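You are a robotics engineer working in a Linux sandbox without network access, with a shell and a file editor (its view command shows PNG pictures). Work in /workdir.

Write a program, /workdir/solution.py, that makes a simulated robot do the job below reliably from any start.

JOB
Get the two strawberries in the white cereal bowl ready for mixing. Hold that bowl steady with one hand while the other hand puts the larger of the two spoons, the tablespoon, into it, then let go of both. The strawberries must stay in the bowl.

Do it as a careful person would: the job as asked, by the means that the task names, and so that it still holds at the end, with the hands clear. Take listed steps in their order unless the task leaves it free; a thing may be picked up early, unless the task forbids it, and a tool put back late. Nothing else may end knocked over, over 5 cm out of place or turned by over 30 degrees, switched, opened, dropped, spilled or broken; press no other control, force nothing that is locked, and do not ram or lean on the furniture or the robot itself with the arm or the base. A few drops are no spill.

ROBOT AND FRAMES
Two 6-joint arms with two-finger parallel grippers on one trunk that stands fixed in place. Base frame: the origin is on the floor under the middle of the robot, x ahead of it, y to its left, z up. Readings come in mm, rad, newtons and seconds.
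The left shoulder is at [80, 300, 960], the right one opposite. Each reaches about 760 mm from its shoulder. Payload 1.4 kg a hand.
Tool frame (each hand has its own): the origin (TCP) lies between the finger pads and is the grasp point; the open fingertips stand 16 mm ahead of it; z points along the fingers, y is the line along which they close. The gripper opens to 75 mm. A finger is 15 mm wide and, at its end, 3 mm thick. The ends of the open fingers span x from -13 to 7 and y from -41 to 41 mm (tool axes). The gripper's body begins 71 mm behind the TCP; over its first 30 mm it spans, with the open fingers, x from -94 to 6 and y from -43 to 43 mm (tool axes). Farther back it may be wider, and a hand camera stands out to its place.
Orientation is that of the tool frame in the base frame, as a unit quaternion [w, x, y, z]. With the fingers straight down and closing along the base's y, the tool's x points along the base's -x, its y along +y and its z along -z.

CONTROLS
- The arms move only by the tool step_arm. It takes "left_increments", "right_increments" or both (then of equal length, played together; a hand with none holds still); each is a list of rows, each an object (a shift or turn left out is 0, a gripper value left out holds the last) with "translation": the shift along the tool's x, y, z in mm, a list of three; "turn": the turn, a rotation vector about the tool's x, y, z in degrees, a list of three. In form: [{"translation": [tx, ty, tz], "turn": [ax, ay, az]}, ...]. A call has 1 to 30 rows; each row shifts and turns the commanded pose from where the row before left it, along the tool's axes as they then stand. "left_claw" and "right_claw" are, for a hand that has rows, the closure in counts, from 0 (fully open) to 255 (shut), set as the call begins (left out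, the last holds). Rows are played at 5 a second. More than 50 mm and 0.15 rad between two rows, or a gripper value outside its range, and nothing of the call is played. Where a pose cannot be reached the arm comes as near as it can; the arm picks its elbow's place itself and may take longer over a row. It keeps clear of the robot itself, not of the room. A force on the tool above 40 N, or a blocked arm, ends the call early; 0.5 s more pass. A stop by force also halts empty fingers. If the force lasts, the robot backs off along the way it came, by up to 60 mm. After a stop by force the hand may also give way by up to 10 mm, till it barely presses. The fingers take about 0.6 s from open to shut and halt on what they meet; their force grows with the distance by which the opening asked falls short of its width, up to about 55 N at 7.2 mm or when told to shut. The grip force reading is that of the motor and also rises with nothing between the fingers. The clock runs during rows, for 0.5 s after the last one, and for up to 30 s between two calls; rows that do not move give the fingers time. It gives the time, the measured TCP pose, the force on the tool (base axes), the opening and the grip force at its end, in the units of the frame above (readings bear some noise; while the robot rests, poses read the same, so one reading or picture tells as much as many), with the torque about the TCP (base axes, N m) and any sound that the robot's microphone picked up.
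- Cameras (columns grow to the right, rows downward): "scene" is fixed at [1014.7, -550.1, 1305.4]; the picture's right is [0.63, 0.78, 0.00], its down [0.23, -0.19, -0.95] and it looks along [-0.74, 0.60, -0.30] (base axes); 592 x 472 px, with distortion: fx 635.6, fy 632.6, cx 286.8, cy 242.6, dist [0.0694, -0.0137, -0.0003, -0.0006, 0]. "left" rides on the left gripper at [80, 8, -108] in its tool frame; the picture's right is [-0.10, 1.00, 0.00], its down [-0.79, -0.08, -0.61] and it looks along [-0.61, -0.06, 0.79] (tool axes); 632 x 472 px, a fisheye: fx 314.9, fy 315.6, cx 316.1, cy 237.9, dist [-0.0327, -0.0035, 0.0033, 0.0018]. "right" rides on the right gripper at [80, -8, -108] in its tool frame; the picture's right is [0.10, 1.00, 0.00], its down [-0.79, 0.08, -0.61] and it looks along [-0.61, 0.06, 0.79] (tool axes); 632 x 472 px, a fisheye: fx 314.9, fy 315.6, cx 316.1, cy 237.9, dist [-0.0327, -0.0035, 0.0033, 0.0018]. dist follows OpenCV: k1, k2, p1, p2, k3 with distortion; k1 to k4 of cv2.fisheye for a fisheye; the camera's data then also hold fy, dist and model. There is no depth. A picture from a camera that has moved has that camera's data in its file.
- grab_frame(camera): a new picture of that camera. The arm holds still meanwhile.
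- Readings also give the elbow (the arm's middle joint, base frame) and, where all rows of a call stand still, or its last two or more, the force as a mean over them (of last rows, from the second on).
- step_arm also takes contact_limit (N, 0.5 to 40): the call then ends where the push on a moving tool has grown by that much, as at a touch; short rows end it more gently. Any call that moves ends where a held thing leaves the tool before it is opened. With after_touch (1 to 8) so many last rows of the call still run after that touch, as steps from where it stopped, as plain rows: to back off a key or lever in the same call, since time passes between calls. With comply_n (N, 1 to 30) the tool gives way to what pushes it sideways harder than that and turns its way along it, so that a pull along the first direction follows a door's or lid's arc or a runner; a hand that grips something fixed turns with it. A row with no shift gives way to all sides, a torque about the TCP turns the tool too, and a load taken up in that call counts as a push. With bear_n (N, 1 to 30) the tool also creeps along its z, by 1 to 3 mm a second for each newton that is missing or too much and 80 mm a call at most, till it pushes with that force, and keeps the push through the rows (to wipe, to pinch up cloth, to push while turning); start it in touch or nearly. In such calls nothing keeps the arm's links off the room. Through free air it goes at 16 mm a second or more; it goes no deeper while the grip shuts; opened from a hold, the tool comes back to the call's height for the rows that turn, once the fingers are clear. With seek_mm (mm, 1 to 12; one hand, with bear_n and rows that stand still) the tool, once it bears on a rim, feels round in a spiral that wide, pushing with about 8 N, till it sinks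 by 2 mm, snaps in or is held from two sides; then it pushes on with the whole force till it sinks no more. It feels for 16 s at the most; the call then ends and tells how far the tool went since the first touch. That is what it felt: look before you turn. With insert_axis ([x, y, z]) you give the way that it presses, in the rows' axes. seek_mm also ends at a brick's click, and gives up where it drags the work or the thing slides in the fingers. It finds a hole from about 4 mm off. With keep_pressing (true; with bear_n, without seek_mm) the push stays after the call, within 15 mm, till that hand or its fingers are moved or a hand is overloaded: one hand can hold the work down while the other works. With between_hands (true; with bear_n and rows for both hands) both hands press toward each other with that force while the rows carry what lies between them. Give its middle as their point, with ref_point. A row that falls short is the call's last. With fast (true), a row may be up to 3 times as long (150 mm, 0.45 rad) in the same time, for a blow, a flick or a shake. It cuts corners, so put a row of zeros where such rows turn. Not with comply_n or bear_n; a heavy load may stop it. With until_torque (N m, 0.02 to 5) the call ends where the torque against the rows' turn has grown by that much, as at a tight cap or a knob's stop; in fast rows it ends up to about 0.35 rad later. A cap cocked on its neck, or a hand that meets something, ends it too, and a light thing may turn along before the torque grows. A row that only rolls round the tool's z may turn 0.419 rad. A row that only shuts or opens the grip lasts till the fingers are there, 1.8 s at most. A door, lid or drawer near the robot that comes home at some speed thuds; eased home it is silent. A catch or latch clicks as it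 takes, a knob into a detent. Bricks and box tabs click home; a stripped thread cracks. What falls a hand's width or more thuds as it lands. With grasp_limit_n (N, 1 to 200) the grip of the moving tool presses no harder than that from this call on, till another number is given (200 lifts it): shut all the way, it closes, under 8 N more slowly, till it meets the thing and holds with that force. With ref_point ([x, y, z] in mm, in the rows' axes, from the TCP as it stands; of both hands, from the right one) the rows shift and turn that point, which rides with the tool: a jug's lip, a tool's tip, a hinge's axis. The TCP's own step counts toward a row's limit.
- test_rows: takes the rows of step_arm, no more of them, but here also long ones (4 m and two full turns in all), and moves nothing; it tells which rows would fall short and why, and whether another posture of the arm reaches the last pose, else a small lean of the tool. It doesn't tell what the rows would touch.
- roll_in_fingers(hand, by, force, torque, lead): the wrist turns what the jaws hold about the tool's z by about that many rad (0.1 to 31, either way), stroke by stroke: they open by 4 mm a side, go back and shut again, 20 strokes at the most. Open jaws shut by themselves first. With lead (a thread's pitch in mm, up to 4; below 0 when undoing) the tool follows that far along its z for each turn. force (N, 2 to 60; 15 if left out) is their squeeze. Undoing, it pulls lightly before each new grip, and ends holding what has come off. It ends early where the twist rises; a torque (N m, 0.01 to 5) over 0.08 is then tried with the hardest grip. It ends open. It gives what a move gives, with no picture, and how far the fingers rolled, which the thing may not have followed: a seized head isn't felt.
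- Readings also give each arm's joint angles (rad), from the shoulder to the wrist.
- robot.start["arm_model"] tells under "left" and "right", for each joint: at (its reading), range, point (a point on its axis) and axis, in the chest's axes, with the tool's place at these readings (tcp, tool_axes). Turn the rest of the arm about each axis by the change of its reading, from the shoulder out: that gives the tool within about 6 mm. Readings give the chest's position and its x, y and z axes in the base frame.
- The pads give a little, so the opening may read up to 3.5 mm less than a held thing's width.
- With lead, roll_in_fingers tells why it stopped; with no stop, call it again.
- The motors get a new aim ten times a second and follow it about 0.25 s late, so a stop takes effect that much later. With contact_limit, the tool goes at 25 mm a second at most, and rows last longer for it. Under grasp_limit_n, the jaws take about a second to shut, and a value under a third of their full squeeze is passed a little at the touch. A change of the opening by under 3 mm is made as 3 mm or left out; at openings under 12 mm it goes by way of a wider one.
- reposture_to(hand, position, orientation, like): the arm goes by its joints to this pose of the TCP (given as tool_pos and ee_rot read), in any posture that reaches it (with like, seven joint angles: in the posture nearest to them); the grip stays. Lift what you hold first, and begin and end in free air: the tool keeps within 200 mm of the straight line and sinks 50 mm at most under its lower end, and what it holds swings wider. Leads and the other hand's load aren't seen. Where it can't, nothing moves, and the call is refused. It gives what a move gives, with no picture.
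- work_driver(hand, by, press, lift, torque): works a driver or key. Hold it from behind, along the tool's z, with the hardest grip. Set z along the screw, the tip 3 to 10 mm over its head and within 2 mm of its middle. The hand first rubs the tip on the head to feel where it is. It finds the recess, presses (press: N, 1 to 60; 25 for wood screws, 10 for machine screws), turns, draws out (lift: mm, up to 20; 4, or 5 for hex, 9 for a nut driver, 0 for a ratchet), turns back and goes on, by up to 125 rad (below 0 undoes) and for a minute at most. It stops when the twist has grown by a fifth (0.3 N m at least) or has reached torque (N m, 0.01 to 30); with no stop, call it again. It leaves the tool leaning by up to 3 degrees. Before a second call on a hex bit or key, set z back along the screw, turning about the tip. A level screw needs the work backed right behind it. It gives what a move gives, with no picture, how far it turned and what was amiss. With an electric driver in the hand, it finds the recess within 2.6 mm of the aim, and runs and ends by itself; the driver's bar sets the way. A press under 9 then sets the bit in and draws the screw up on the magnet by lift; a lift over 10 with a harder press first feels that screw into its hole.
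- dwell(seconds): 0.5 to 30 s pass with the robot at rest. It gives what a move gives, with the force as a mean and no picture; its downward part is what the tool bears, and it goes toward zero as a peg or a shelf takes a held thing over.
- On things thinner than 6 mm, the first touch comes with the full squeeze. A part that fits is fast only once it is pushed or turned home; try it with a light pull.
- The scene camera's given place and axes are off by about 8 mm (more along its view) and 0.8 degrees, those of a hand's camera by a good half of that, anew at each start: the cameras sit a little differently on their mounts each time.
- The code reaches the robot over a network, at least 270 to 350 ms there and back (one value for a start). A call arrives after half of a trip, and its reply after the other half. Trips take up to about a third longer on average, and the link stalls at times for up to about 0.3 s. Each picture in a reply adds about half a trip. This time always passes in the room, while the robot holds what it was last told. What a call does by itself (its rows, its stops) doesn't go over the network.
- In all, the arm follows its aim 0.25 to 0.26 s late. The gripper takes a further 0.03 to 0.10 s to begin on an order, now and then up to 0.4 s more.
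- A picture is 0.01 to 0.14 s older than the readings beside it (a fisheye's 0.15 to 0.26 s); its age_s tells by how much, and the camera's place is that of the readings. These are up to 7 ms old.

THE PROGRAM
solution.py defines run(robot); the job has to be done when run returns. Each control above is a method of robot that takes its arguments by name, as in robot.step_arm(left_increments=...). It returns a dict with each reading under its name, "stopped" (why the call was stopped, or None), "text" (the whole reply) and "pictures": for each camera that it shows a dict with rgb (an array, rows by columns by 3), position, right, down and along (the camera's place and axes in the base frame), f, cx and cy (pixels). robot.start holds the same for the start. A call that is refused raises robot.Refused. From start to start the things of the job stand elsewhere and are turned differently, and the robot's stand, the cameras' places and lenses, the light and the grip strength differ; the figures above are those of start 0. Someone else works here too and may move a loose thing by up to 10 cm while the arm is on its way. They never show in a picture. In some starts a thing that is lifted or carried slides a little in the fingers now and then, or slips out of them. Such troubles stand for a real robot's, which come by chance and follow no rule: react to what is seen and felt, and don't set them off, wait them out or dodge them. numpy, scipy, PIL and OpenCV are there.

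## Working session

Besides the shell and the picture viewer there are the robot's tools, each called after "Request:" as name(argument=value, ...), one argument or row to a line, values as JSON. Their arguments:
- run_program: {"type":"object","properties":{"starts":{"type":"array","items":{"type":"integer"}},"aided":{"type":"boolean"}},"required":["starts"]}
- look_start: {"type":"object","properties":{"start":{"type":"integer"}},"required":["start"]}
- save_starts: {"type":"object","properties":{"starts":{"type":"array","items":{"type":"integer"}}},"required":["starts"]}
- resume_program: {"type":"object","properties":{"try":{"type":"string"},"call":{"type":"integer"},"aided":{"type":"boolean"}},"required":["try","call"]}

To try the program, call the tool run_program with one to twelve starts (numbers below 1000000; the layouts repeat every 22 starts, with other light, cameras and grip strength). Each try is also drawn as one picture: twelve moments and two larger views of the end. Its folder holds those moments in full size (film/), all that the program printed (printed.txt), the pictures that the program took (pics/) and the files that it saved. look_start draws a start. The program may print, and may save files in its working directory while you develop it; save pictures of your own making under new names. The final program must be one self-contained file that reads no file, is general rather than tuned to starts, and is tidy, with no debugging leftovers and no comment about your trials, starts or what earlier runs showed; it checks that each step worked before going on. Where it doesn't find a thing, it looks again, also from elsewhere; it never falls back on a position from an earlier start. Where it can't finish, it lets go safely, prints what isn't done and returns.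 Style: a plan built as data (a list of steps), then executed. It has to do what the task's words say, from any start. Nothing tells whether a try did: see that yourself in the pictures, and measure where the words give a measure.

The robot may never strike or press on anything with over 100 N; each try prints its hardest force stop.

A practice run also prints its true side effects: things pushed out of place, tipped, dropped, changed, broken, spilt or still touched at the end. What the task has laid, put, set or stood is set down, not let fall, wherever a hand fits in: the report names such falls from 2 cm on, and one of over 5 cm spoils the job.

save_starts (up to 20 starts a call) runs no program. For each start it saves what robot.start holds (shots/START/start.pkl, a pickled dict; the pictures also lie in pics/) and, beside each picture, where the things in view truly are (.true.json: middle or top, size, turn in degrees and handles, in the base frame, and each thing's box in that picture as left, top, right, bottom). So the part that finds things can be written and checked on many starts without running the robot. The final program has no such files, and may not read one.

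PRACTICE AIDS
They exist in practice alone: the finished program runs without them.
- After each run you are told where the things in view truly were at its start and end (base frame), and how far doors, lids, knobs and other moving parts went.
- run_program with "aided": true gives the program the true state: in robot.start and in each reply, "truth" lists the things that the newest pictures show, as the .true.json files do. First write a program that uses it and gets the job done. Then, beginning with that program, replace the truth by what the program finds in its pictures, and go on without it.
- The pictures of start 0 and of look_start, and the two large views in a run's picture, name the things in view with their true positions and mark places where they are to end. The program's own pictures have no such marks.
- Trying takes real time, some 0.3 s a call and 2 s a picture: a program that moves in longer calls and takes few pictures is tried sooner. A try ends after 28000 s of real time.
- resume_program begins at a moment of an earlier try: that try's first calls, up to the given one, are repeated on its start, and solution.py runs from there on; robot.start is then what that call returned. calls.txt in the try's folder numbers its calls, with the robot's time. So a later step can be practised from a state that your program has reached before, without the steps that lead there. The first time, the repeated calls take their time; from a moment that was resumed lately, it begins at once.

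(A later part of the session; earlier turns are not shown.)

View /workdir/runs/026_start2002/film.png

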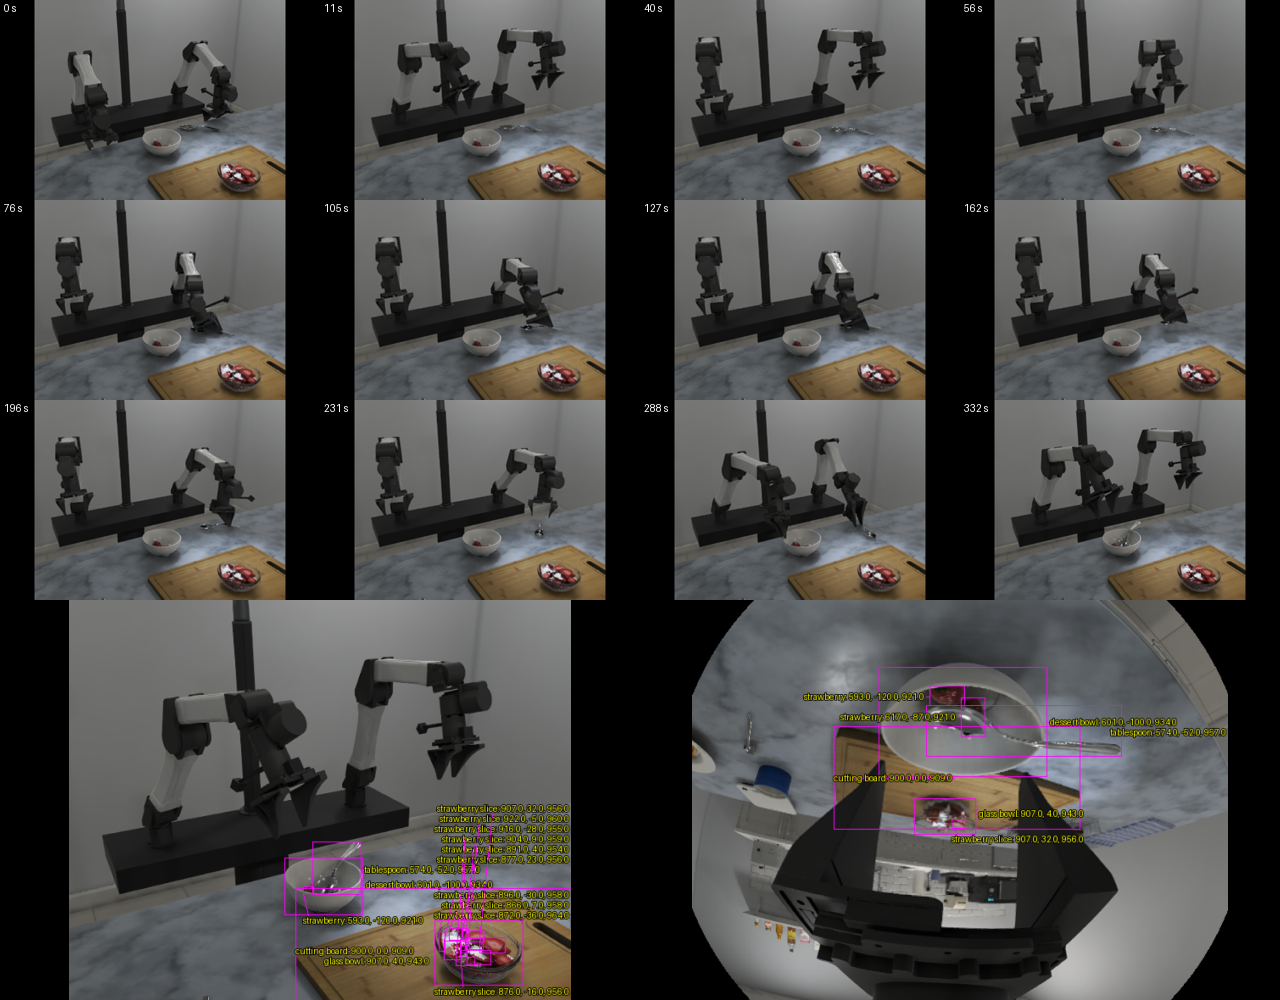

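View /workdir/runs/026_start2003/film.png

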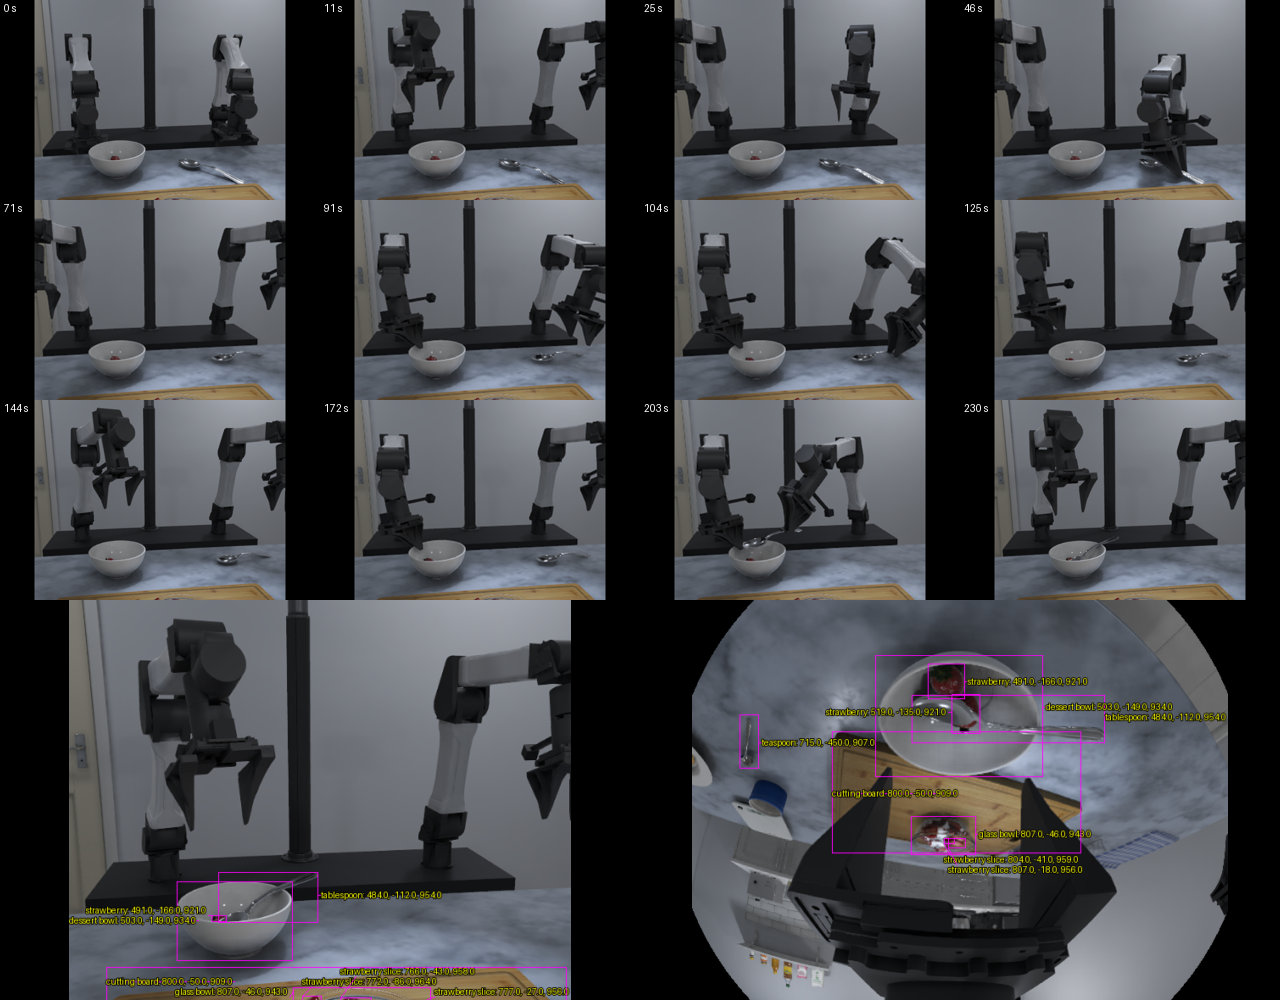

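Request:
run_program(
  starts=[2013,2014,2015,2016,2017,2018,2019,2020,2021,2022,2023],
)

```text
start 2013: the program ran to its end; ended at 171 s after 77 calls; force stops 0; side effects: none; picture: runs/027_start2013/film.png
truly, at the start (base frame, mm): tablespoon middle [379.0, 148.0, 910.0], turned 78.0 degrees; dessert bowl middle [450.0, -150.0, 934.0], turned -90.0 degrees; strawberry middle [432.0, -157.0, 921.0], turned -62.0 degrees; strawberry middle [466.0, -136.0, 921.0], turned -79.0 degrees
truly, at the end (base frame, mm): tablespoon middle [429.0, -112.0, 954.0], turned -60.0 degrees; dessert bowl middle [451.0, -151.0, 934.0], turned -92.0 degrees; strawberry middle [430.0, -157.0, 921.0], turned -68.0 degrees; strawberry middle [468.0, -141.0, 920.0], turned -85.0 degrees; strawberry slice middle [722.0, -86.0, 964.0], turned -121.0 degrees; strawberry slice middle [727.0, -27.0, 956.0], turned 157.0 degrees; strawberry slice middle [741.0, -46.0, 954.0], turned -1.0 degrees; strawberry slice middle [754.0, -41.0, 959.0], turned -82.0 degrees; glass bowl middle [757.0, -46.0, 943.0], turned -90.0 degrees; cutting board middle [750.0, -50.0, 909.0], turned -90.0 degrees; strawberry slice middle [757.0, -18.0, 956.0], turned 110.0 degrees; strawberry slice middle [772.0, -55.0, 960.0], turned 126.0 degrees; strawberry slice middle [785.0, -48.0, 970.0], turned -155.0 degrees; strawberry slice middle [787.0, -31.0, 955.0], turned 4.0 degrees; strawberry clamshell middle [795.0, 371.0, 918.0], turned -81.0 degrees; strawberry slice middle [794.0, -34.0, 960.0], turned 86.0 degrees
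truly, parts that move: clamshell lid turns from 0 (shut) to 180 (open) degrees: 180 at the start, 180 to 180 on the way, 180 at the end; left island cupboard door turns from 0 (shut) to 108 (open) degrees: 0 at the start, 0 to 0 on the way, 0 at the end; top cutlery unit drawer slides from 0 (shut) to 475 (open) mm: 0 at the start, 0 to 0 on the way, 0 at the end
Could not lay the tablespoon handy: the tablespoon is no longer where it lay.
Done: the tablespoon is in the bowl with the strawberries.

start 2014: the program ran to its end; ended at 111 s after 51 calls; force stops 0; side effects: none; picture: runs/027_start2014/film.png
truly, at the start (base frame, mm): tablespoon middle [470.0, 188.0, 910.0], turned 18.0 degrees; dessert bowl middle [550.0, -100.0, 934.0], turned -90.0 degrees; strawberry middle [532.0, -107.0, 921.0], turned -62.0 degrees; right island cupboard door middle [479.0, -179.0, 511.0], turned to 0.0 degrees (shut 0.0, open 108.0); left island cupboard door middle [479.0, 179.0, 511.0], turned to 0.0 degrees (shut 0.0, open 108.0)
truly, at the end (base frame, mm): tablespoon middle [532.0, -59.0, 954.0], turned -62.0 degrees; dessert bowl middle [551.0, -99.0, 934.0], turned -94.0 degrees; strawberry middle [530.0, -104.0, 921.0], turned -66.0 degrees; strawberry middle [567.0, -86.0, 921.0], turned -81.0 degrees; strawberry slice middle [822.0, -36.0, 964.0], turned -121.0 degrees; strawberry slice middle [816.0, 7.0, 958.0], turned 0.0 degrees; strawberry slice middle [854.0, 9.0, 959.0], turned -82.0 degrees; glass bowl middle [857.0, 4.0, 943.0], turned -90.0 degrees; cutting board middle [850.0, 0.0, 909.0], turned -90.0 degrees; strawberry slice middle [872.0, -5.0, 960.0], turned 126.0 degrees; strawberry slice middle [857.0,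 32.0, 956.0], turned 110.0 degrees; strawberry slice middle [885.0, 2.0, 970.0], turned -155.0 degrees; teaspoon middle [765.0, -400.0, 907.0], turned -15.0 degrees; strawberry slice middle [887.0, 19.0, 955.0], turned 4.0 degrees; strawberry slice middle [894.0, 16.0, 960.0], turned 86.0 degrees
truly, parts that move: right island cupboard door turns from 0 (shut) to 108 (open) degrees: 0 at the start, 0 to 0 on the way, 0 at the end; left island cupboard door turns from 0 (shut) to 108 (open) degrees: 0 at the start, 0 to 0 on the way, 0 at the end; top cutlery unit drawer slides from 0 (shut) to 475 (open) mm: 0 at the start, 0 to 0 on the way, 0 at the end; top utensil unit drawer slides from 0 (shut) to 475 (open) mm: 0 at the start, 0 to 0 on the way, 0 at the end
Done: the tablespoon is in the bowl with the strawberries.

start 2015: the program ran to its end; ended at 176 s after 81 calls; force stops 0; side effects: none; picture: runs/027_start2015/film.png
truly, at the start (base frame, mm): tablespoon middle [482.0, 137.0, 910.0], turned 54.0 degrees; dessert bowl middle [500.0, -50.0, 934.0], turned -90.0 degrees; strawberry middle [482.0, -57.0, 921.0], turned -62.0 degrees; left island cupboard door middle [429.0, 229.0, 511.0], turned to 0.0 degrees (shut 0.0, open 108.0); right island cupboard door middle [429.0, -129.0, 511.0], turned to 0.0 degrees (shut 0.0, open 108.0); top utensil unit drawer middle [628.0, -532.0, 780.0], slid to 0.0 (shut 0.0, open 475.0); teaspoon middle [715.0, -350.0, 907.0], turned -15.0 degrees
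truly, at the end (base frame, mm): tablespoon middle [481.0, -9.0, 954.0], turned -63.0 degrees; dessert bowl middle [502.0, -50.0, 934.0], turned -93.0 degrees; strawberry middle [480.0, -47.0, 922.0], turned -52.0 degrees; strawberry middle [517.0, -37.0, 921.0], turned -82.0 degrees; strawberry slice middle [772.0, 14.0, 964.0], turned -121.0 degrees; strawberry slice middle [777.0, 73.0, 956.0], turned 157.0 degrees; strawberry slice middle [791.0, 54.0, 954.0], turned -1.0 degrees; strawberry slice middle [804.0, 59.0, 959.0], turned -82.0 degrees; glass bowl middle [807.0, 54.0, 943.0], turned -90.0 degrees; cutting board middle [800.0, 50.0, 909.0], turned -90.0 degrees; strawberry slice middle [822.0, 45.0, 960.0], turned 126.0 degrees; strawberry slice middle [807.0, 82.0, 956.0], turned 110.0 degrees; strawberry slice middle [835.0, 52.0, 970.0], turned -155.0 degrees; teaspoon middle [715.0, -350.0, 907.0], turned -15.0 degrees; strawberry slice middle [837.0, 69.0, 955.0], turned 4.0 degrees; strawberry slice middle [844.0, 66.0, 960.0], turned 86.0 degrees
truly, parts that move: left island cupboard door turns from 0 (shut) to 108 (open) degrees: 0 at the start, 0 to 0 on the way, 0 at the end; right island cupboard door turns from 0 (shut) to 108 (open) degrees: 0 at the start, 0 to 0 on the way, 0 at the end; top utensil unit drawer slides from 0 (shut) to 475 (open) mm: 0 at the start, 0 to 0 on the way, 0 at the end; top cutlery unit drawer slides from 0 (shut) to 475 (open) mm: 0 at the start, 0 to 0 on the way, 0 at the end; clamshell lid turns from 0 (shut) to 180 (open) degrees: 180 at the start, 180 to 180 on the way, 180 at the end
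Could not lay the tablespoon handy: the tablespoon is no longer where it lay.
Done: the tablespoon is in the bowl with the strawberries.

start 2016: the program ran to its end; ended at 177 s after 81 calls; force stops 0; side effects: none; picture: runs/027_start2016/film.png
truly, at the start (base frame, mm): tablespoon middle [488.0, 67.0, 910.0], turned 172.0 degrees; dessert bowl middle [500.0, -150.0, 934.0], turned -90.0 degrees; strawberry middle [482.0, -157.0, 921.0], turned -62.0 degrees; right island cupboard door middle [429.0, -229.0, 511.0], turned to 0.0 degrees (shut 0.0, open 108.0); left island cupboard door middle [429.0, 129.0, 511.0], turned to 0.0 degrees (shut 0.0, open 108.0)
truly, at the end (base frame, mm): tablespoon middle [483.0, -112.0, 955.0], turned -54.0 degrees; dessert bowl middle [503.0, -149.0, 934.0], turned -93.0 degrees; strawberry middle [495.0, -168.0, 921.0], turned -59.0 degrees; strawberry middle [518.0, -135.0, 921.0], turned -79.0 degrees; strawberry slice middle [772.0, -86.0, 964.0], turned -121.0 degrees; strawberry slice middle [804.0, -41.0, 959.0], turned -82.0 degrees; glass bowl middle [807.0, -46.0, 943.0], turned -90.0 degrees; cutting board middle [800.0, -50.0, 909.0], turned -90.0 degrees; strawberry slice middle [822.0, -55.0, 960.0], turned 126.0 degrees; strawberry slice middle [807.0, -18.0, 956.0], turned 110.0 degrees; strawberry slice middle [835.0, -48.0, 970.0], turned -155.0 degrees; strawberry slice middle [837.0, -31.0, 955.0], turned 4.0 degrees; strawberry slice middle [844.0, -34.0, 960.0], turned 86.0 degrees; teaspoon middle [715.0, -450.0, 907.0], turned -15.0 degrees
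truly, parts that move: right island cupboard door turns from 0 (shut) to 108 (open) degrees: 0 at the start, 0 to 0 on the way, 0 at the end; left island cupboard door turns from 0 (shut) to 108 (open) degrees: 0 at the start, 0 to 0 on the way, 0 at the end; top cutlery unit drawer slides from 0 (shut) to 475 (open) mm: 0 at the start, 0 to 0 on the way, 0 at the end; top utensil unit drawer slides from 0 (shut) to 475 (open) mm: 0 at the start, 0 to 0 on the way, 0 at the end; clamshell lid turns from 0 (shut) to 180 (open) degrees: 180 at the start, 180 to 180 on the way, 180 at the end
Could not lay the tablespoon handy: the tablespoon is no longer where it lay.
Done: the tablespoon is in the bowl with the strawberries.

start 2017: the program ran to its end; ended at 171 s after 81 calls; force stops 0; side effects: none; picture: runs/027_start2017/film.png
truly, at the start (base frame, mm): tablespoon middle [420.0, 220.0, 910.0], turned 174.0 degrees; dessert bowl middle [500.0, -50.0, 934.0], turned -90.0 degrees; strawberry middle [482.0, -57.0, 921.0], turned -62.0 degrees; right island cupboard door middle [429.0, -129.0, 511.0], turned to 0.0 degrees (shut 0.0, open 108.0); top cutlery unit drawer middle [628.0, 632.0, 780.0], slid to 0.0 (shut 0.0, open 475.0); top utensil unit drawer middle [628.0, -532.0, 780.0], slid to 0.0 (shut 0.0, open 475.0)
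truly, at the end (base frame, mm): tablespoon middle [482.0, -9.0, 954.0], turned -60.0 degrees; dessert bowl middle [501.0, -49.0, 934.0], turned -92.0 degrees; strawberry middle [483.0, -56.0, 921.0], turned -63.0 degrees; strawberry middle [517.0, -35.0, 921.0], turned -75.0 degrees; strawberry slice middle [772.0, 14.0, 964.0], turned -121.0 degrees; strawberry slice middle [791.0, 54.0, 954.0], turned -1.0 degrees; strawberry slice middle [804.0, 59.0, 959.0], turned -82.0 degrees; glass bowl middle [807.0, 54.0, 943.0], turned -90.0 degrees; cutting board middle [800.0, 50.0, 909.0], turned -90.0 degrees; strawberry slice middle [822.0, 45.0, 960.0], turned 126.0 degrees; strawberry slice middle [807.0, 82.0, 956.0], turned 110.0 degrees; strawberry slice middle [835.0, 52.0, 970.0], turned -155.0 degrees; teaspoon middle [715.0, -350.0, 907.0], turned -15.0 degrees; strawberry slice middle [837.0, 69.0, 955.0], turned 4.0 degrees; strawberry slice middle [844.0, 66.0, 960.0], turned 86.0 degrees
truly, parts that move: right island cupboard door turns from 0 (shut) to 108 (open) degrees: 0 at the start, 0 to 0 on the way, 0 at the end; top cutlery unit drawer slides from 0 (shut) to 475 (open) mm: 0 at the start, 0 to 0 on the way, 0 at the end; top utensil unit drawer slides from 0 (shut) to 475 (open) mm: 0 at the start, 0 to 0 on the way, 0 at the end; clamshell lid turns from 0 (shut) to 180 (open) degrees: 180 at the start, 180 to 180 on the way, 180 at the end
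Could not lay the tablespoon handy: the tablespoon is no longer where it lay.
Done: the tablespoon is in the bowl with the strawberries.

start 2018: the program ran to its end; ended at 105 s after 49 calls; force stops 0; side effects: none; picture: runs/027_start2018/film.png
truly, at the start (base frame, mm): tablespoon middle [422.0, 202.0, 910.0], turned -62.0 degrees; dessert bowl middle [500.0, -100.0, 934.0], turned -90.0 degrees; strawberry middle [482.0, -107.0, 921.0], turned -62.0 degrees; strawberry middle [516.0, -86.0, 921.0], turned -79.0 degrees; top cutlery unit drawer middle [628.0, 582.0, 780.0], slid to 0.0 (shut 0.0, open 475.0); right island cupboard door middle [429.0, -179.0, 511.0], turned to 0.0 degrees (shut 0.0, open 108.0)
truly, at the end (base frame, mm): tablespoon middle [479.0, -67.0, 954.0], turned -55.0 degrees; dessert bowl middle [503.0, -102.0, 934.0], turned -94.0 degrees; strawberry middle [485.0, -114.0, 921.0], turned -79.0 degrees; strawberry middle [520.0, -92.0, 920.0], turned -77.0 degrees; strawberry slice middle [772.0, -36.0, 964.0], turned -121.0 degrees; strawberry slice middle [791.0, 4.0, 954.0], turned -1.0 degrees; strawberry slice middle [804.0, 9.0, 959.0], turned -82.0 degrees; glass bowl middle [807.0, 4.0, 943.0], turned -90.0 degrees; cutting board middle [800.0, 0.0, 909.0], turned -90.0 degrees; strawberry slice middle [822.0, -5.0, 960.0], turned 126.0 degrees; strawberry slice middle [807.0, 32.0, 956.0], turned 110.0 degrees; strawberry slice middle [835.0, 2.0, 970.0], turned -155.0 degrees; strawberry slice middle [837.0, 19.0, 955.0], turned 4.0 degrees; teaspoon middle [715.0, -400.0, 907.0], turned -15.0 degrees; strawberry slice middle [844.0, 16.0, 960.0], turned 86.0 degrees
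truly, parts that move: top cutlery unit drawer slides from 0 (shut) to 475 (open) mm: 0 at the start, 0 to 0 on the way, 0 at the end; right island cupboard door turns from 0 (shut) to 108 (open) degrees: 0 at the start, 0 to 0 on the way, 0 at the end; top utensil unit drawer slides from 0 (shut) to 475 (open) mm: 0 at the start, 0 to 0 on the way, 0 at the end
Done: the tablespoon is in the bowl with the strawberries.

start 2019: the program ran to its end; ended at 103 s after 47 calls; force stops 0; side effects: none; picture: runs/027_start2019/film.png
truly, at the start (base frame, mm): tablespoon middle [433.0, 124.0, 910.0], turned -88.0 degrees; dessert bowl middle [500.0, -150.0, 934.0], turned -90.0 degrees; strawberry middle [482.0, -157.0, 921.0], turned -62.0 degrees; right island cupboard door middle [429.0, -229.0, 511.0], turned to 0.0 degrees (shut 0.0, open 108.0); left island cupboard door middle [429.0, 129.0, 511.0], turned to 0.0 degrees (shut 0.0, open 108.0); top cutlery unit drawer middle [628.0, 532.0, 780.0], slid to 0.0 (shut 0.0, open 475.0)
truly, at the end (base frame, mm): tablespoon middle [475.0, -101.0, 956.0], turned -60.0 degrees; dessert bowl middle [500.0, -150.0, 934.0], turned -90.0 degrees; strawberry middle [484.0, -163.0, 921.0], turned -64.0 degrees; strawberry middle [516.0, -136.0, 921.0], turned -80.0 degrees; strawberry slice middle [772.0, -86.0, 964.0], turned -121.0 degrees; strawberry slice middle [766.0, -43.0, 958.0], turned 0.0 degrees; strawberry slice middle [804.0, -41.0, 959.0], turned -82.0 degrees; glass bowl middle [807.0, -46.0, 943.0], turned -90.0 degrees; cutting board middle [800.0, -50.0, 909.0], turned -90.0 degrees; strawberry slice middle [807.0, -18.0, 956.0], turned 110.0 degrees; strawberry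 slice middle [822.0, -55.0, 960.0], turned 126.0 degrees; strawberry slice middle [835.0, -48.0, 970.0], turned -155.0 degrees; strawberry slice middle [837.0, -31.0, 955.0], turned 4.0 degrees; strawberry slice middle [844.0, -34.0, 960.0], turned 86.0 degrees; teaspoon middle [715.0, -450.0, 907.0], turned -15.0 degrees
truly, parts that move: right island cupboard door turns from 0 (shut) to 108 (open) degrees: 0 at the start, 0 to 0 on the way, 0 at the end; left island cupboard door turns from 0 (shut) to 108 (open) degrees: 0 at the start, 0 to 0 on the way, 0 at the end; top cutlery unit drawer slides from 0 (shut) to 475 (open) mm: 0 at the start, 0 to 0 on the way, 0 at the end; top utensil unit drawer slides from 0 (shut) to 475 (open) mm: 0 at the start, 0 to 0 on the way, 0 at the end; clamshell lid turns from 0 (shut) to 180 (open) degrees: 180 at the start, 180 to 180 on the way, 180 at the end
Done: the tablespoon is in the bowl with the strawberries.

start 2020: the program ran to its end; ended at 175 s after 79 calls; force stops 0; side effects: none; picture: runs/027_start2020/film.png
truly, at the start (base frame, mm): tablespoon middle [456.0, 232.0, 910.0], turned -152.0 degrees; dessert bowl middle [500.0, -100.0, 934.0], turned -90.0 degrees; strawberry middle [482.0, -107.0, 921.0], turned -62.0 degrees; top cutlery unit drawer middle [628.0, 582.0, 780.0], slid to 0.0 (shut 0.0, open 475.0); right island cupboard door middle [429.0, -179.0, 511.0], turned to 0.0 degrees (shut 0.0, open 108.0)
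truly, at the end (base frame, mm): tablespoon middle [472.0, -66.0, 954.0], turned -51.0 degrees; dessert bowl middle [499.0, -101.0, 934.0], turned -90.0 degrees; strawberry middle [482.0, -113.0, 921.0], turned -66.0 degrees; strawberry middle [516.0, -87.0, 920.0], turned -91.0 degrees; strawberry slice middle [772.0, -36.0, 964.0], turned -121.0 degrees; strawberry slice middle [766.0, 7.0, 958.0], turned 0.0 degrees; strawberry slice middle [776.0, -16.0, 956.0], turned 68.0 degrees; strawberry slice middle [787.0, -23.0, 941.0], turned -134.0 degrees; strawberry slice middle [796.0, -30.0, 958.0], turned 11.0 degrees; strawberry slice middle [777.0, 23.0, 956.0], turned 157.0 degrees; strawberry slice middle [804.0, 9.0, 959.0], turned -82.0 degrees; strawberry slice middle [816.0, -28.0, 955.0], turned -32.0 degrees; glass bowl middle [807.0, 4.0, 943.0], turned -90.0 degrees; cutting board middle [800.0, 0.0, 909.0], turned -90.0 degrees; strawberry slice middle [822.0, -5.0, 960.0], turned 126.0 degrees; strawberry slice middle [807.0, 32.0, 956.0], turned 110.0 degrees
truly, parts that move: top cutlery unit drawer slides from 0 (shut) to 475 (open) mm: 0 at the start, 0 to 0 on the way, 0 at the end; right island cupboard door turns from 0 (shut) to 108 (open) degrees: 0 at the start, 0 to 0 on the way, 0 at the end; top utensil unit drawer slides from 0 (shut) to 475 (open) mm: 0 at the start, 0 to 0 on the way, 0 at the end; clamshell lid turns from 0 (shut) to 180 (open) degrees: 180 at the start, 180 to 180 on the way, 180 at the end
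Could not lay the tablespoon handy: the tablespoon is no longer where it lay.
Done: the tablespoon is in the bowl with the strawberries.

start 2021: the program ran to its end; ended at 229 s after 104 calls; force stops 0; side effects: none; picture: runs/027_start2021/film.png
truly, at the start (base frame, mm): tablespoon middle [550.0, 121.0, 910.0], turned 101.0 degrees; dessert bowl middle [600.0, -200.0, 934.0], turned -90.0 degrees; strawberry middle [582.0, -207.0, 921.0], turned -62.0 degrees; top cutlery unit drawer middle [728.0, 482.0, 780.0], slid to 0.0 (shut 0.0, open 475.0); right island cupboard door middle [529.0, -279.0, 511.0], turned to 0.0 degrees (shut 0.0, open 108.0)
truly, at the end (base frame, mm): tablespoon middle [573.0, -169.0, 954.0], turned -49.0 degrees; dessert bowl middle [605.0, -200.0, 934.0], turned -94.0 degrees; strawberry middle [584.0, -200.0, 921.0], turned -71.0 degrees; strawberry middle [622.0, -191.0, 920.0], turned -81.0 degrees; strawberry slice middle [872.0, -136.0, 964.0], turned -121.0 degrees; strawberry slice middle [866.0, -93.0, 958.0], turned 0.0 degrees; strawberry slice middle [876.0, -116.0, 956.0], turned 68.0 degrees; strawberry slice middle [896.0, -130.0, 958.0], turned 11.0 degrees; strawberry slice middle [877.0, -77.0, 956.0], turned 157.0 degrees; strawberry slice middle [904.0, -91.0, 959.0], turned -82.0 degrees; strawberry slice middle [890.0, -62.0, 950.0], turned -47.0 degrees; strawberry slice middle [916.0, -128.0, 955.0], turned -32.0 degrees; glass bowl middle [907.0, -96.0, 943.0], turned -90.0 degrees; cutting board middle [900.0, -100.0, 909.0], turned -90.0 degrees; strawberry slice middle [907.0, -68.0, 956.0], turned 110.0 degrees; strawberry slice middle [922.0, -105.0, 960.0], turned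 126.0 degrees
truly, parts that move: top cutlery unit drawer slides from 0 (shut) to 475 (open) mm: 0 at the start, 0 to 0 on the way, 0 at the end; right island cupboard door turns from 0 (shut) to 108 (open) degrees: 0 at the start, 0 to 0 on the way, 0 at the end; clamshell lid turns from 0 (shut) to 180 (open) degrees: 180 at the start, 180 to 180 on the way, 180 at the end
Could not lay the tablespoon handy: the tablespoon is no longer where it lay.
Done: the tablespoon is in the bowl with the strawberries.

start 2022: the program ran to its end; ended at 105 s after 51 calls; force stops 0; side effects: none; picture: runs/027_start2022/film.png
truly, at the start (base frame, mm): tablespoon middle [481.0, 121.0, 910.0], turned -30.0 degrees; dessert bowl middle [550.0, -50.0, 934.0], turned -90.0 degrees; strawberry middle [532.0, -57.0, 921.0], turned -62.0 degrees; left island cupboard door middle [479.0, 229.0, 511.0], turned to 0.0 degrees (shut 0.0, open 108.0); right island cupboard door middle [479.0, -129.0, 511.0], turned to 0.0 degrees (shut 0.0, open 108.0); top utensil unit drawer middle [678.0, -532.0, 780.0], slid to 0.0 (shut 0.0, open 475.0)
truly, at the end (base frame, mm): tablespoon middle [532.0, -11.0, 955.0], turned -59.0 degrees; dessert bowl middle [551.0, -51.0, 934.0], turned -92.0 degrees; strawberry middle [539.0, -70.0, 921.0], turned -69.0 degrees; strawberry middle [567.0, -37.0, 921.0], turned -74.0 degrees; strawberry slice middle [822.0, 14.0, 964.0], turned -121.0 degrees; strawberry slice middle [854.0, 59.0, 959.0], turned -82.0 degrees; cutting board middle [850.0, 50.0, 909.0], turned -90.0 degrees; glass bowl middle [857.0, 54.0, 943.0], turned -90.0 degrees; teaspoon middle [765.0, -350.0, 907.0], turned -15.0 degrees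; strawberry slice middle [872.0, 45.0, 960.0], turned 126.0 degrees; strawberry slice middle [857.0, 82.0, 956.0], turned 110.0 degrees; strawberry slice middle [885.0, 52.0, 970.0], turned -155.0 degrees; strawberry slice middle [887.0, 69.0, 955.0], turned 4.0 degrees
truly, parts that move: left island cupboard door turns from 0 (shut) to 108 (open) degrees: 0 at the start, 0 to 0 on the way, 0 at the end; right island cupboard door turns from 0 (shut) to 108 (open) degrees: 0 at the start, 0 to 0 on the way, 0 at the end; top utensil unit drawer slides from 0 (shut) to 475 (open) mm: 0 at the start, 0 to 0 on the way, 0 at the end
Done: the tablespoon is in the bowl with the strawberries.

start 2023: the program ran to its end; ended at 104 s after 50 calls; force stops 0; side effects: none; picture: runs/027_start2023/film.png
truly, at the start (base frame, mm): tablespoon middle [418.0, 117.0, 910.0], turned -48.0 degrees; dessert bowl middle [500.0, -100.0, 934.0], turned -90.0 degrees; strawberry middle [482.0, -107.0, 921.0], turned -62.0 degrees; right island cupboard door middle [429.0, -179.0, 511.0], turned to 0.0 degrees (shut 0.0, open 108.0); left island cupboard door middle [429.0, 179.0, 511.0], turned to 0.0 degrees (shut 0.0, open 108.0)
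truly, at the end (base frame, mm): tablespoon middle [474.0, -52.0, 957.0], turned -56.0 degrees; dessert bowl middle [502.0, -98.0, 934.0], turned -92.0 degrees; strawberry middle [489.0, -118.0, 921.0], turned -64.0 degrees; strawberry middle [518.0, -85.0, 921.0], turned -79.0 degrees; strawberry slice middle [772.0, -36.0, 964.0], turned -121.0 degrees; strawberry slice middle [766.0, 7.0, 958.0], turned 0.0 degrees; strawberry slice middle [776.0, -16.0, 956.0], turned 68.0 degrees; strawberry slice middle [796.0, -30.0, 958.0], turned 11.0 degrees; strawberry slice middle [777.0, 23.0, 956.0], turned 157.0 degrees; strawberry slice middle [791.0, 4.0, 954.0], turned -1.0 degrees; strawberry slice middle [804.0, 9.0, 959.0], turned -82.0 degrees; strawberry slice middle [790.0, 38.0, 950.0], turned -47.0 degrees; strawberry slice middle [816.0, -28.0, 955.0], turned -32.0 degrees; glass bowl middle [807.0, 4.0, 943.0], turned -90.0 degrees; cutting board middle [800.0, 0.0, 909.0], turned -90.0 degrees; strawberry slice middle [822.0, -5.0, 960.0], turned 126.0 degrees
truly, parts that move: right island cupboard door turns from 0 (shut) to 108 (open) degrees: 0 at the start, 0 to 0 on the way, 0 at the end; left island cupboard door turns from 0 (shut) to 108 (open) degrees: 0 at the start, 0 to 0 on the way, 0 at the end; top cutlery unit drawer slides from 0 (shut) to 475 (open) mm: 0 at the start, 0 to 0 on the way, 0 at the end; top utensil unit drawer slides from 0 (shut) to 475 (open) mm: 0 at the start, 0 to 0 on the way, 0 at the end
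Done: the tablespoon is in the bowl with the strawberries.
```

```bash
cd /workdir && cmp solution.py dev/final_v2.py && echo "solution unchanged" && ls runs/027_start2013 runs/027_start2013/film && tail -22 runs/027_start2013/calls.txt | cut -c1-260; echo; for d in runs/026_start20* runs/027_start20*; do echo "$d: $(cat $d/printed.txt | tr '\n' '|')"; done
python3 - <<'E'
import glob
from PIL import Image, ImageDraw
ds=sorted(glob.glob('/workdir/runs/026_start20*'))+sorted(glob.glob('/workdir/runs/027_start20*'))
for k,part in enumerate((ds[:11],ds[11:])):
    sheet=Image.new('RGB',(1600,1125))
    for i,d in enumerate(part):
        im=Image.open(d+'/film.png').convert('RGB')
        w,h=im.size
        t=im.crop((690,600,1230,h)).resize((400,296))
        s=im.crop((60,600,580,h)).resize((103,79))
        x,y=(i%4)*400,(i//4)*375
        sheet.paste(t,(x,y)); sheet.paste(s,(x+290,y+296))
        ImageDraw.Draw(sheet).text((x+5,y+305),d.split('/')[-1],fill=(255,255,255))
    sheet.save(f'/workdir/dev/ends_{k}.png')
E
```

```text
solution unchanged
runs/027_start2013:
calls.txt
film
film.png
pics
printed.txt
solution.py

runs/027_start2013/film:
00_0s.png
01_8s.png
02_22s.png
03_40s.png
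04_47s.png
05_63s.png
06_85s.png
07_101s.png
08_117s.png
09_131s.png
10_158s.png
11_171s.png
56 126.5 s step_arm
57 128.3 s step_arm
58 129.8 s step_arm
59 131.3 s step_arm
60 132.5 s step_arm
61 133.8 s step_arm
62 135.0 s step_arm
63 137.7 s step_arm
64 139.1 s step_arm
65 145.6 s step_arm
66 145.9 s grab_frame
67 149.3 s step_arm
68 149.6 s grab_frame
69 151.7 s step_arm
70 153.2 s step_arm
71 155.9 s step_arm
72 157.7 s step_arm
73 159.6 s step_arm
74 161.8 s step_arm
75 166.5 s step_arm
76 170.1 s step_arm
77 170.5 s grab_frame

runs/026_start2002: Could not lay the tablespoon handy: the tablespoon is no longer where it lay.|Could not lay the tablespoon handy: the tablespoon could not be laid handy.|Done: the tablespoon is in the bowl with the strawberries.|
runs/026_start2003: Could not bring the tablespoon over the bowl: the left arm stopped in row 3 (left hand): the held thing left the tool; the commanded pose is now the measured one.|Could not confirm what is in the bowl: it does not show the tablespoon.|Done: the tablespoon is in the bowl with the strawberries.|
runs/026_start2004: Could not lay the tablespoon handy: the tablespoon is no longer where it lay.|Done: the tablespoon is in the bowl with the strawberries.|
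runs/026_start2005: Done: the tablespoon is in the bowl with the strawberries.|
runs/026_start2006: Done: the tablespoon is in the bowl with the strawberries.|
runs/026_start2007: Done: the tablespoon is in the bowl with the strawberries.|
runs/026_start2008: Done: the tablespoon is in the bowl with the strawberries.|
runs/026_start2009: Could not lay the tablespoon handy: the tablespoon is no longer where it lay.|Done: the tablespoon is in the bowl with the strawberries.|
runs/026_start2010: Done: the tablespoon is in the bowl with the strawberries.|
runs/026_start2011: Done: the tablespoon is in the bowl with the strawberries.|
runs/026_start2012: Could not bring the tablespoon over the bowl: the tablespoon is no longer where it lay.|Done: the tablespoon is in the bowl with the strawberries.|
runs/027_start2013: Could not lay the tablespoon handy: the tablespoon is no longer where it lay.|Done: the tablespoon is in the bowl with the strawberries.|
runs/027_start2014: Done: the tablespoon is in the bowl with the strawberries.|
runs/027_start2015: Could not lay the tablespoon handy: the tablespoon is no longer where it lay.|Done: the tablespoon is in the bowl with the strawberries.|
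runs/027_start2016: Could not lay the tablespoon handy: the tablespoon is no longer where it lay.|Done: the tablespoon is in the bowl with the strawberries.|
runs/027_start2017: Could not lay the tablespoon handy: the tablespoon is no longer where it lay.|Done: the tablespoon is in the bowl with the strawberries.|
runs/027_start2018: Done: the tablespoon is in the bowl with the strawberries.|
runs/027_start2019: Done: the tablespoon is in the bowl with the strawberries.|
runs/027_start2020: Could not lay the tablespoon handy: the tablespoon is no longer where it lay.|Done: the tablespoon is in the bowl with the strawberries.|
runs/027_start2021: Could not lay the tablespoon handy: the tablespoon is no longer where it lay.|Done: the tablespoon is in the bowl with the strawberries.|
runs/027_start2022: Done: the tablespoon is in the bowl with the strawberries.|
runs/027_start2023: Done: the tablespoon is in the bowl with the strawberries.|
```

View /workdir/dev/ends_0.png

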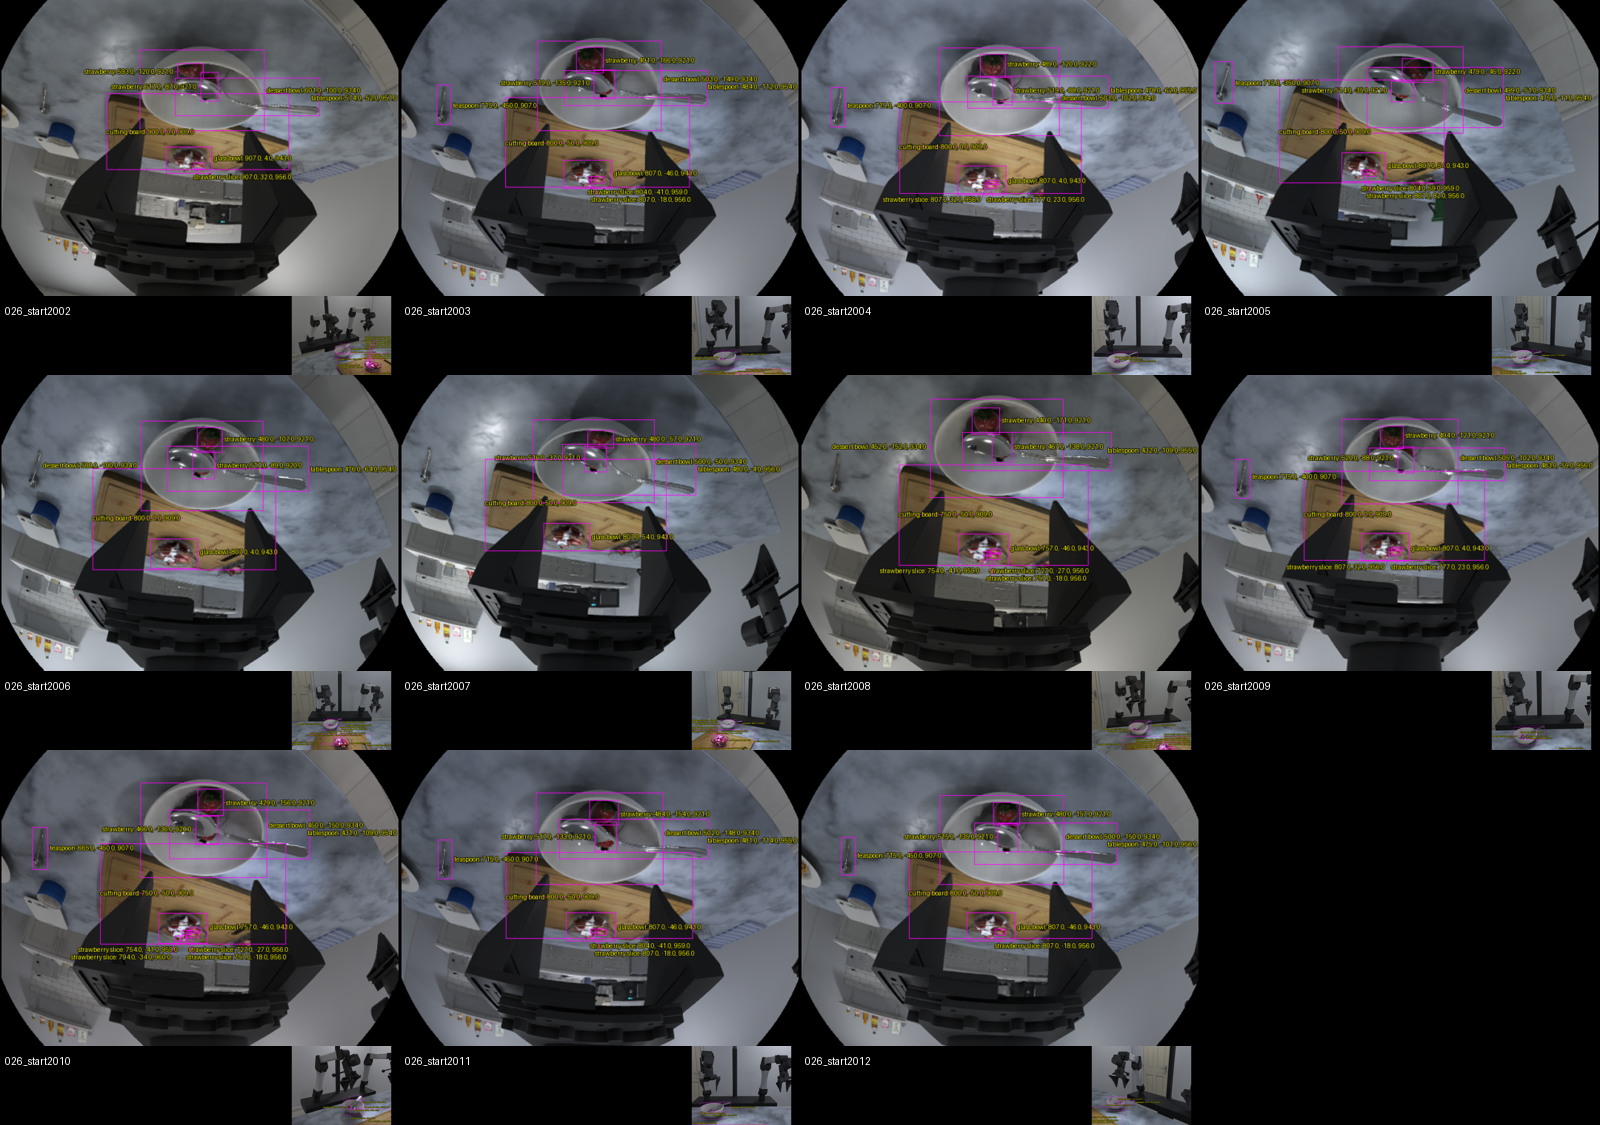

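View /workdir/dev/ends_1.png

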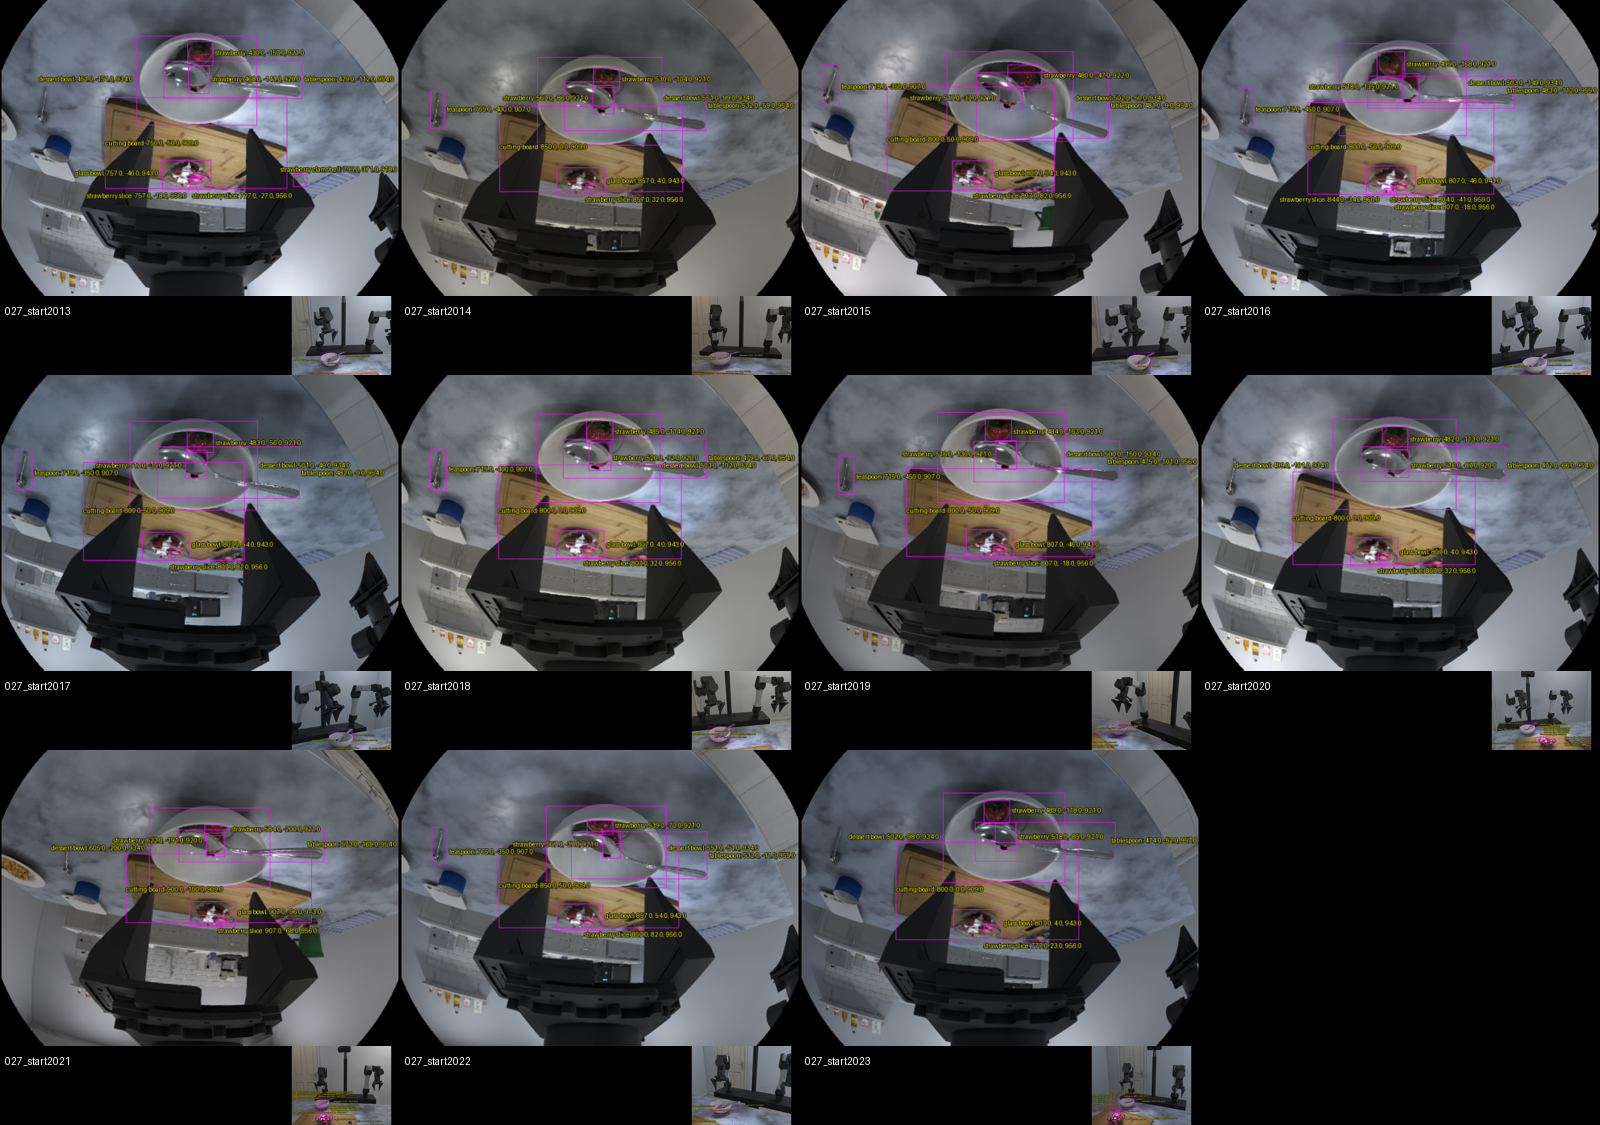

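View /workdir/runs/027_start2021/film.png

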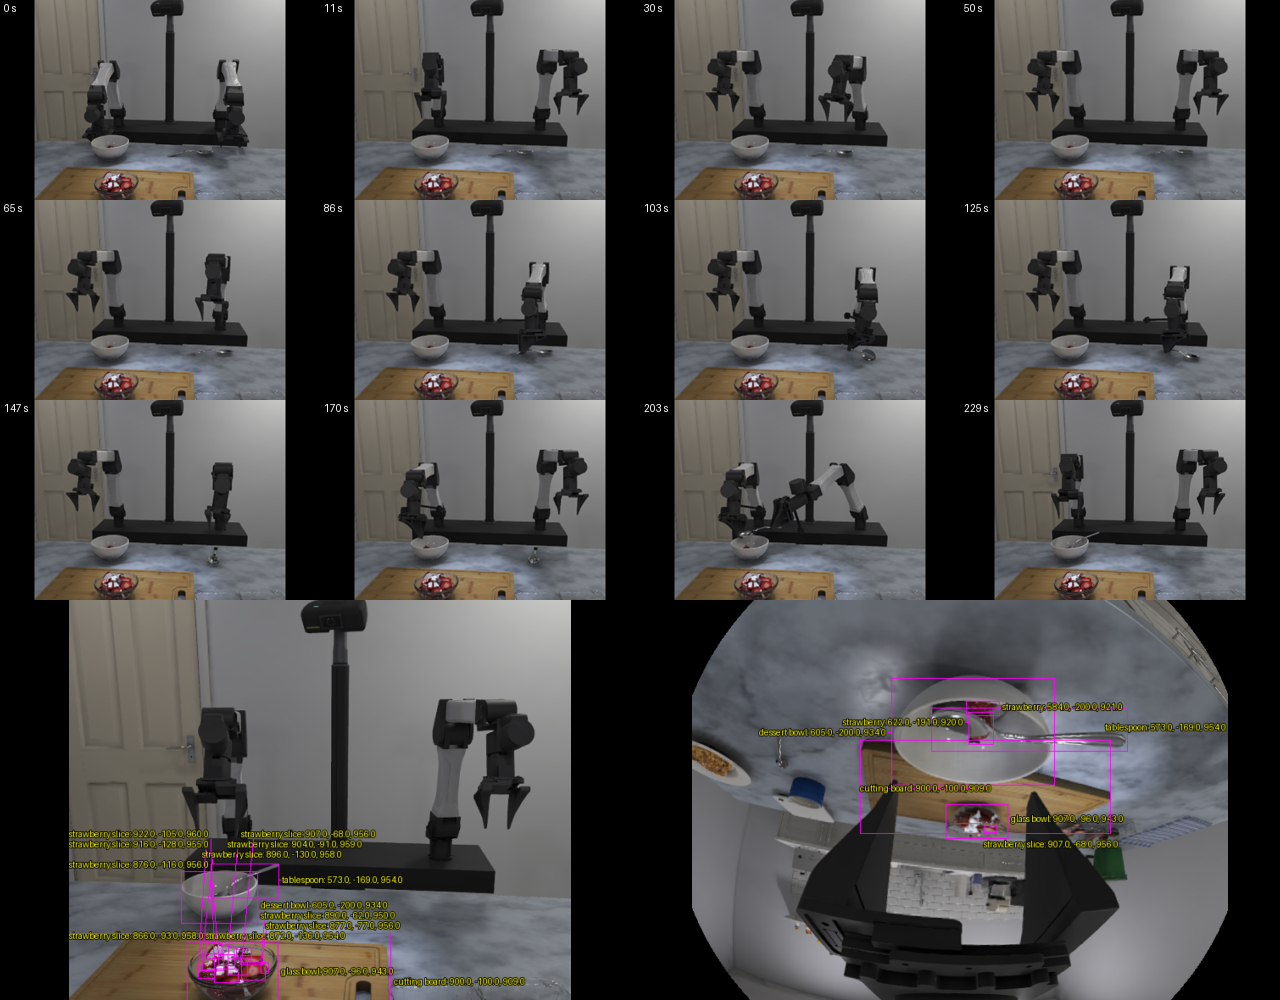

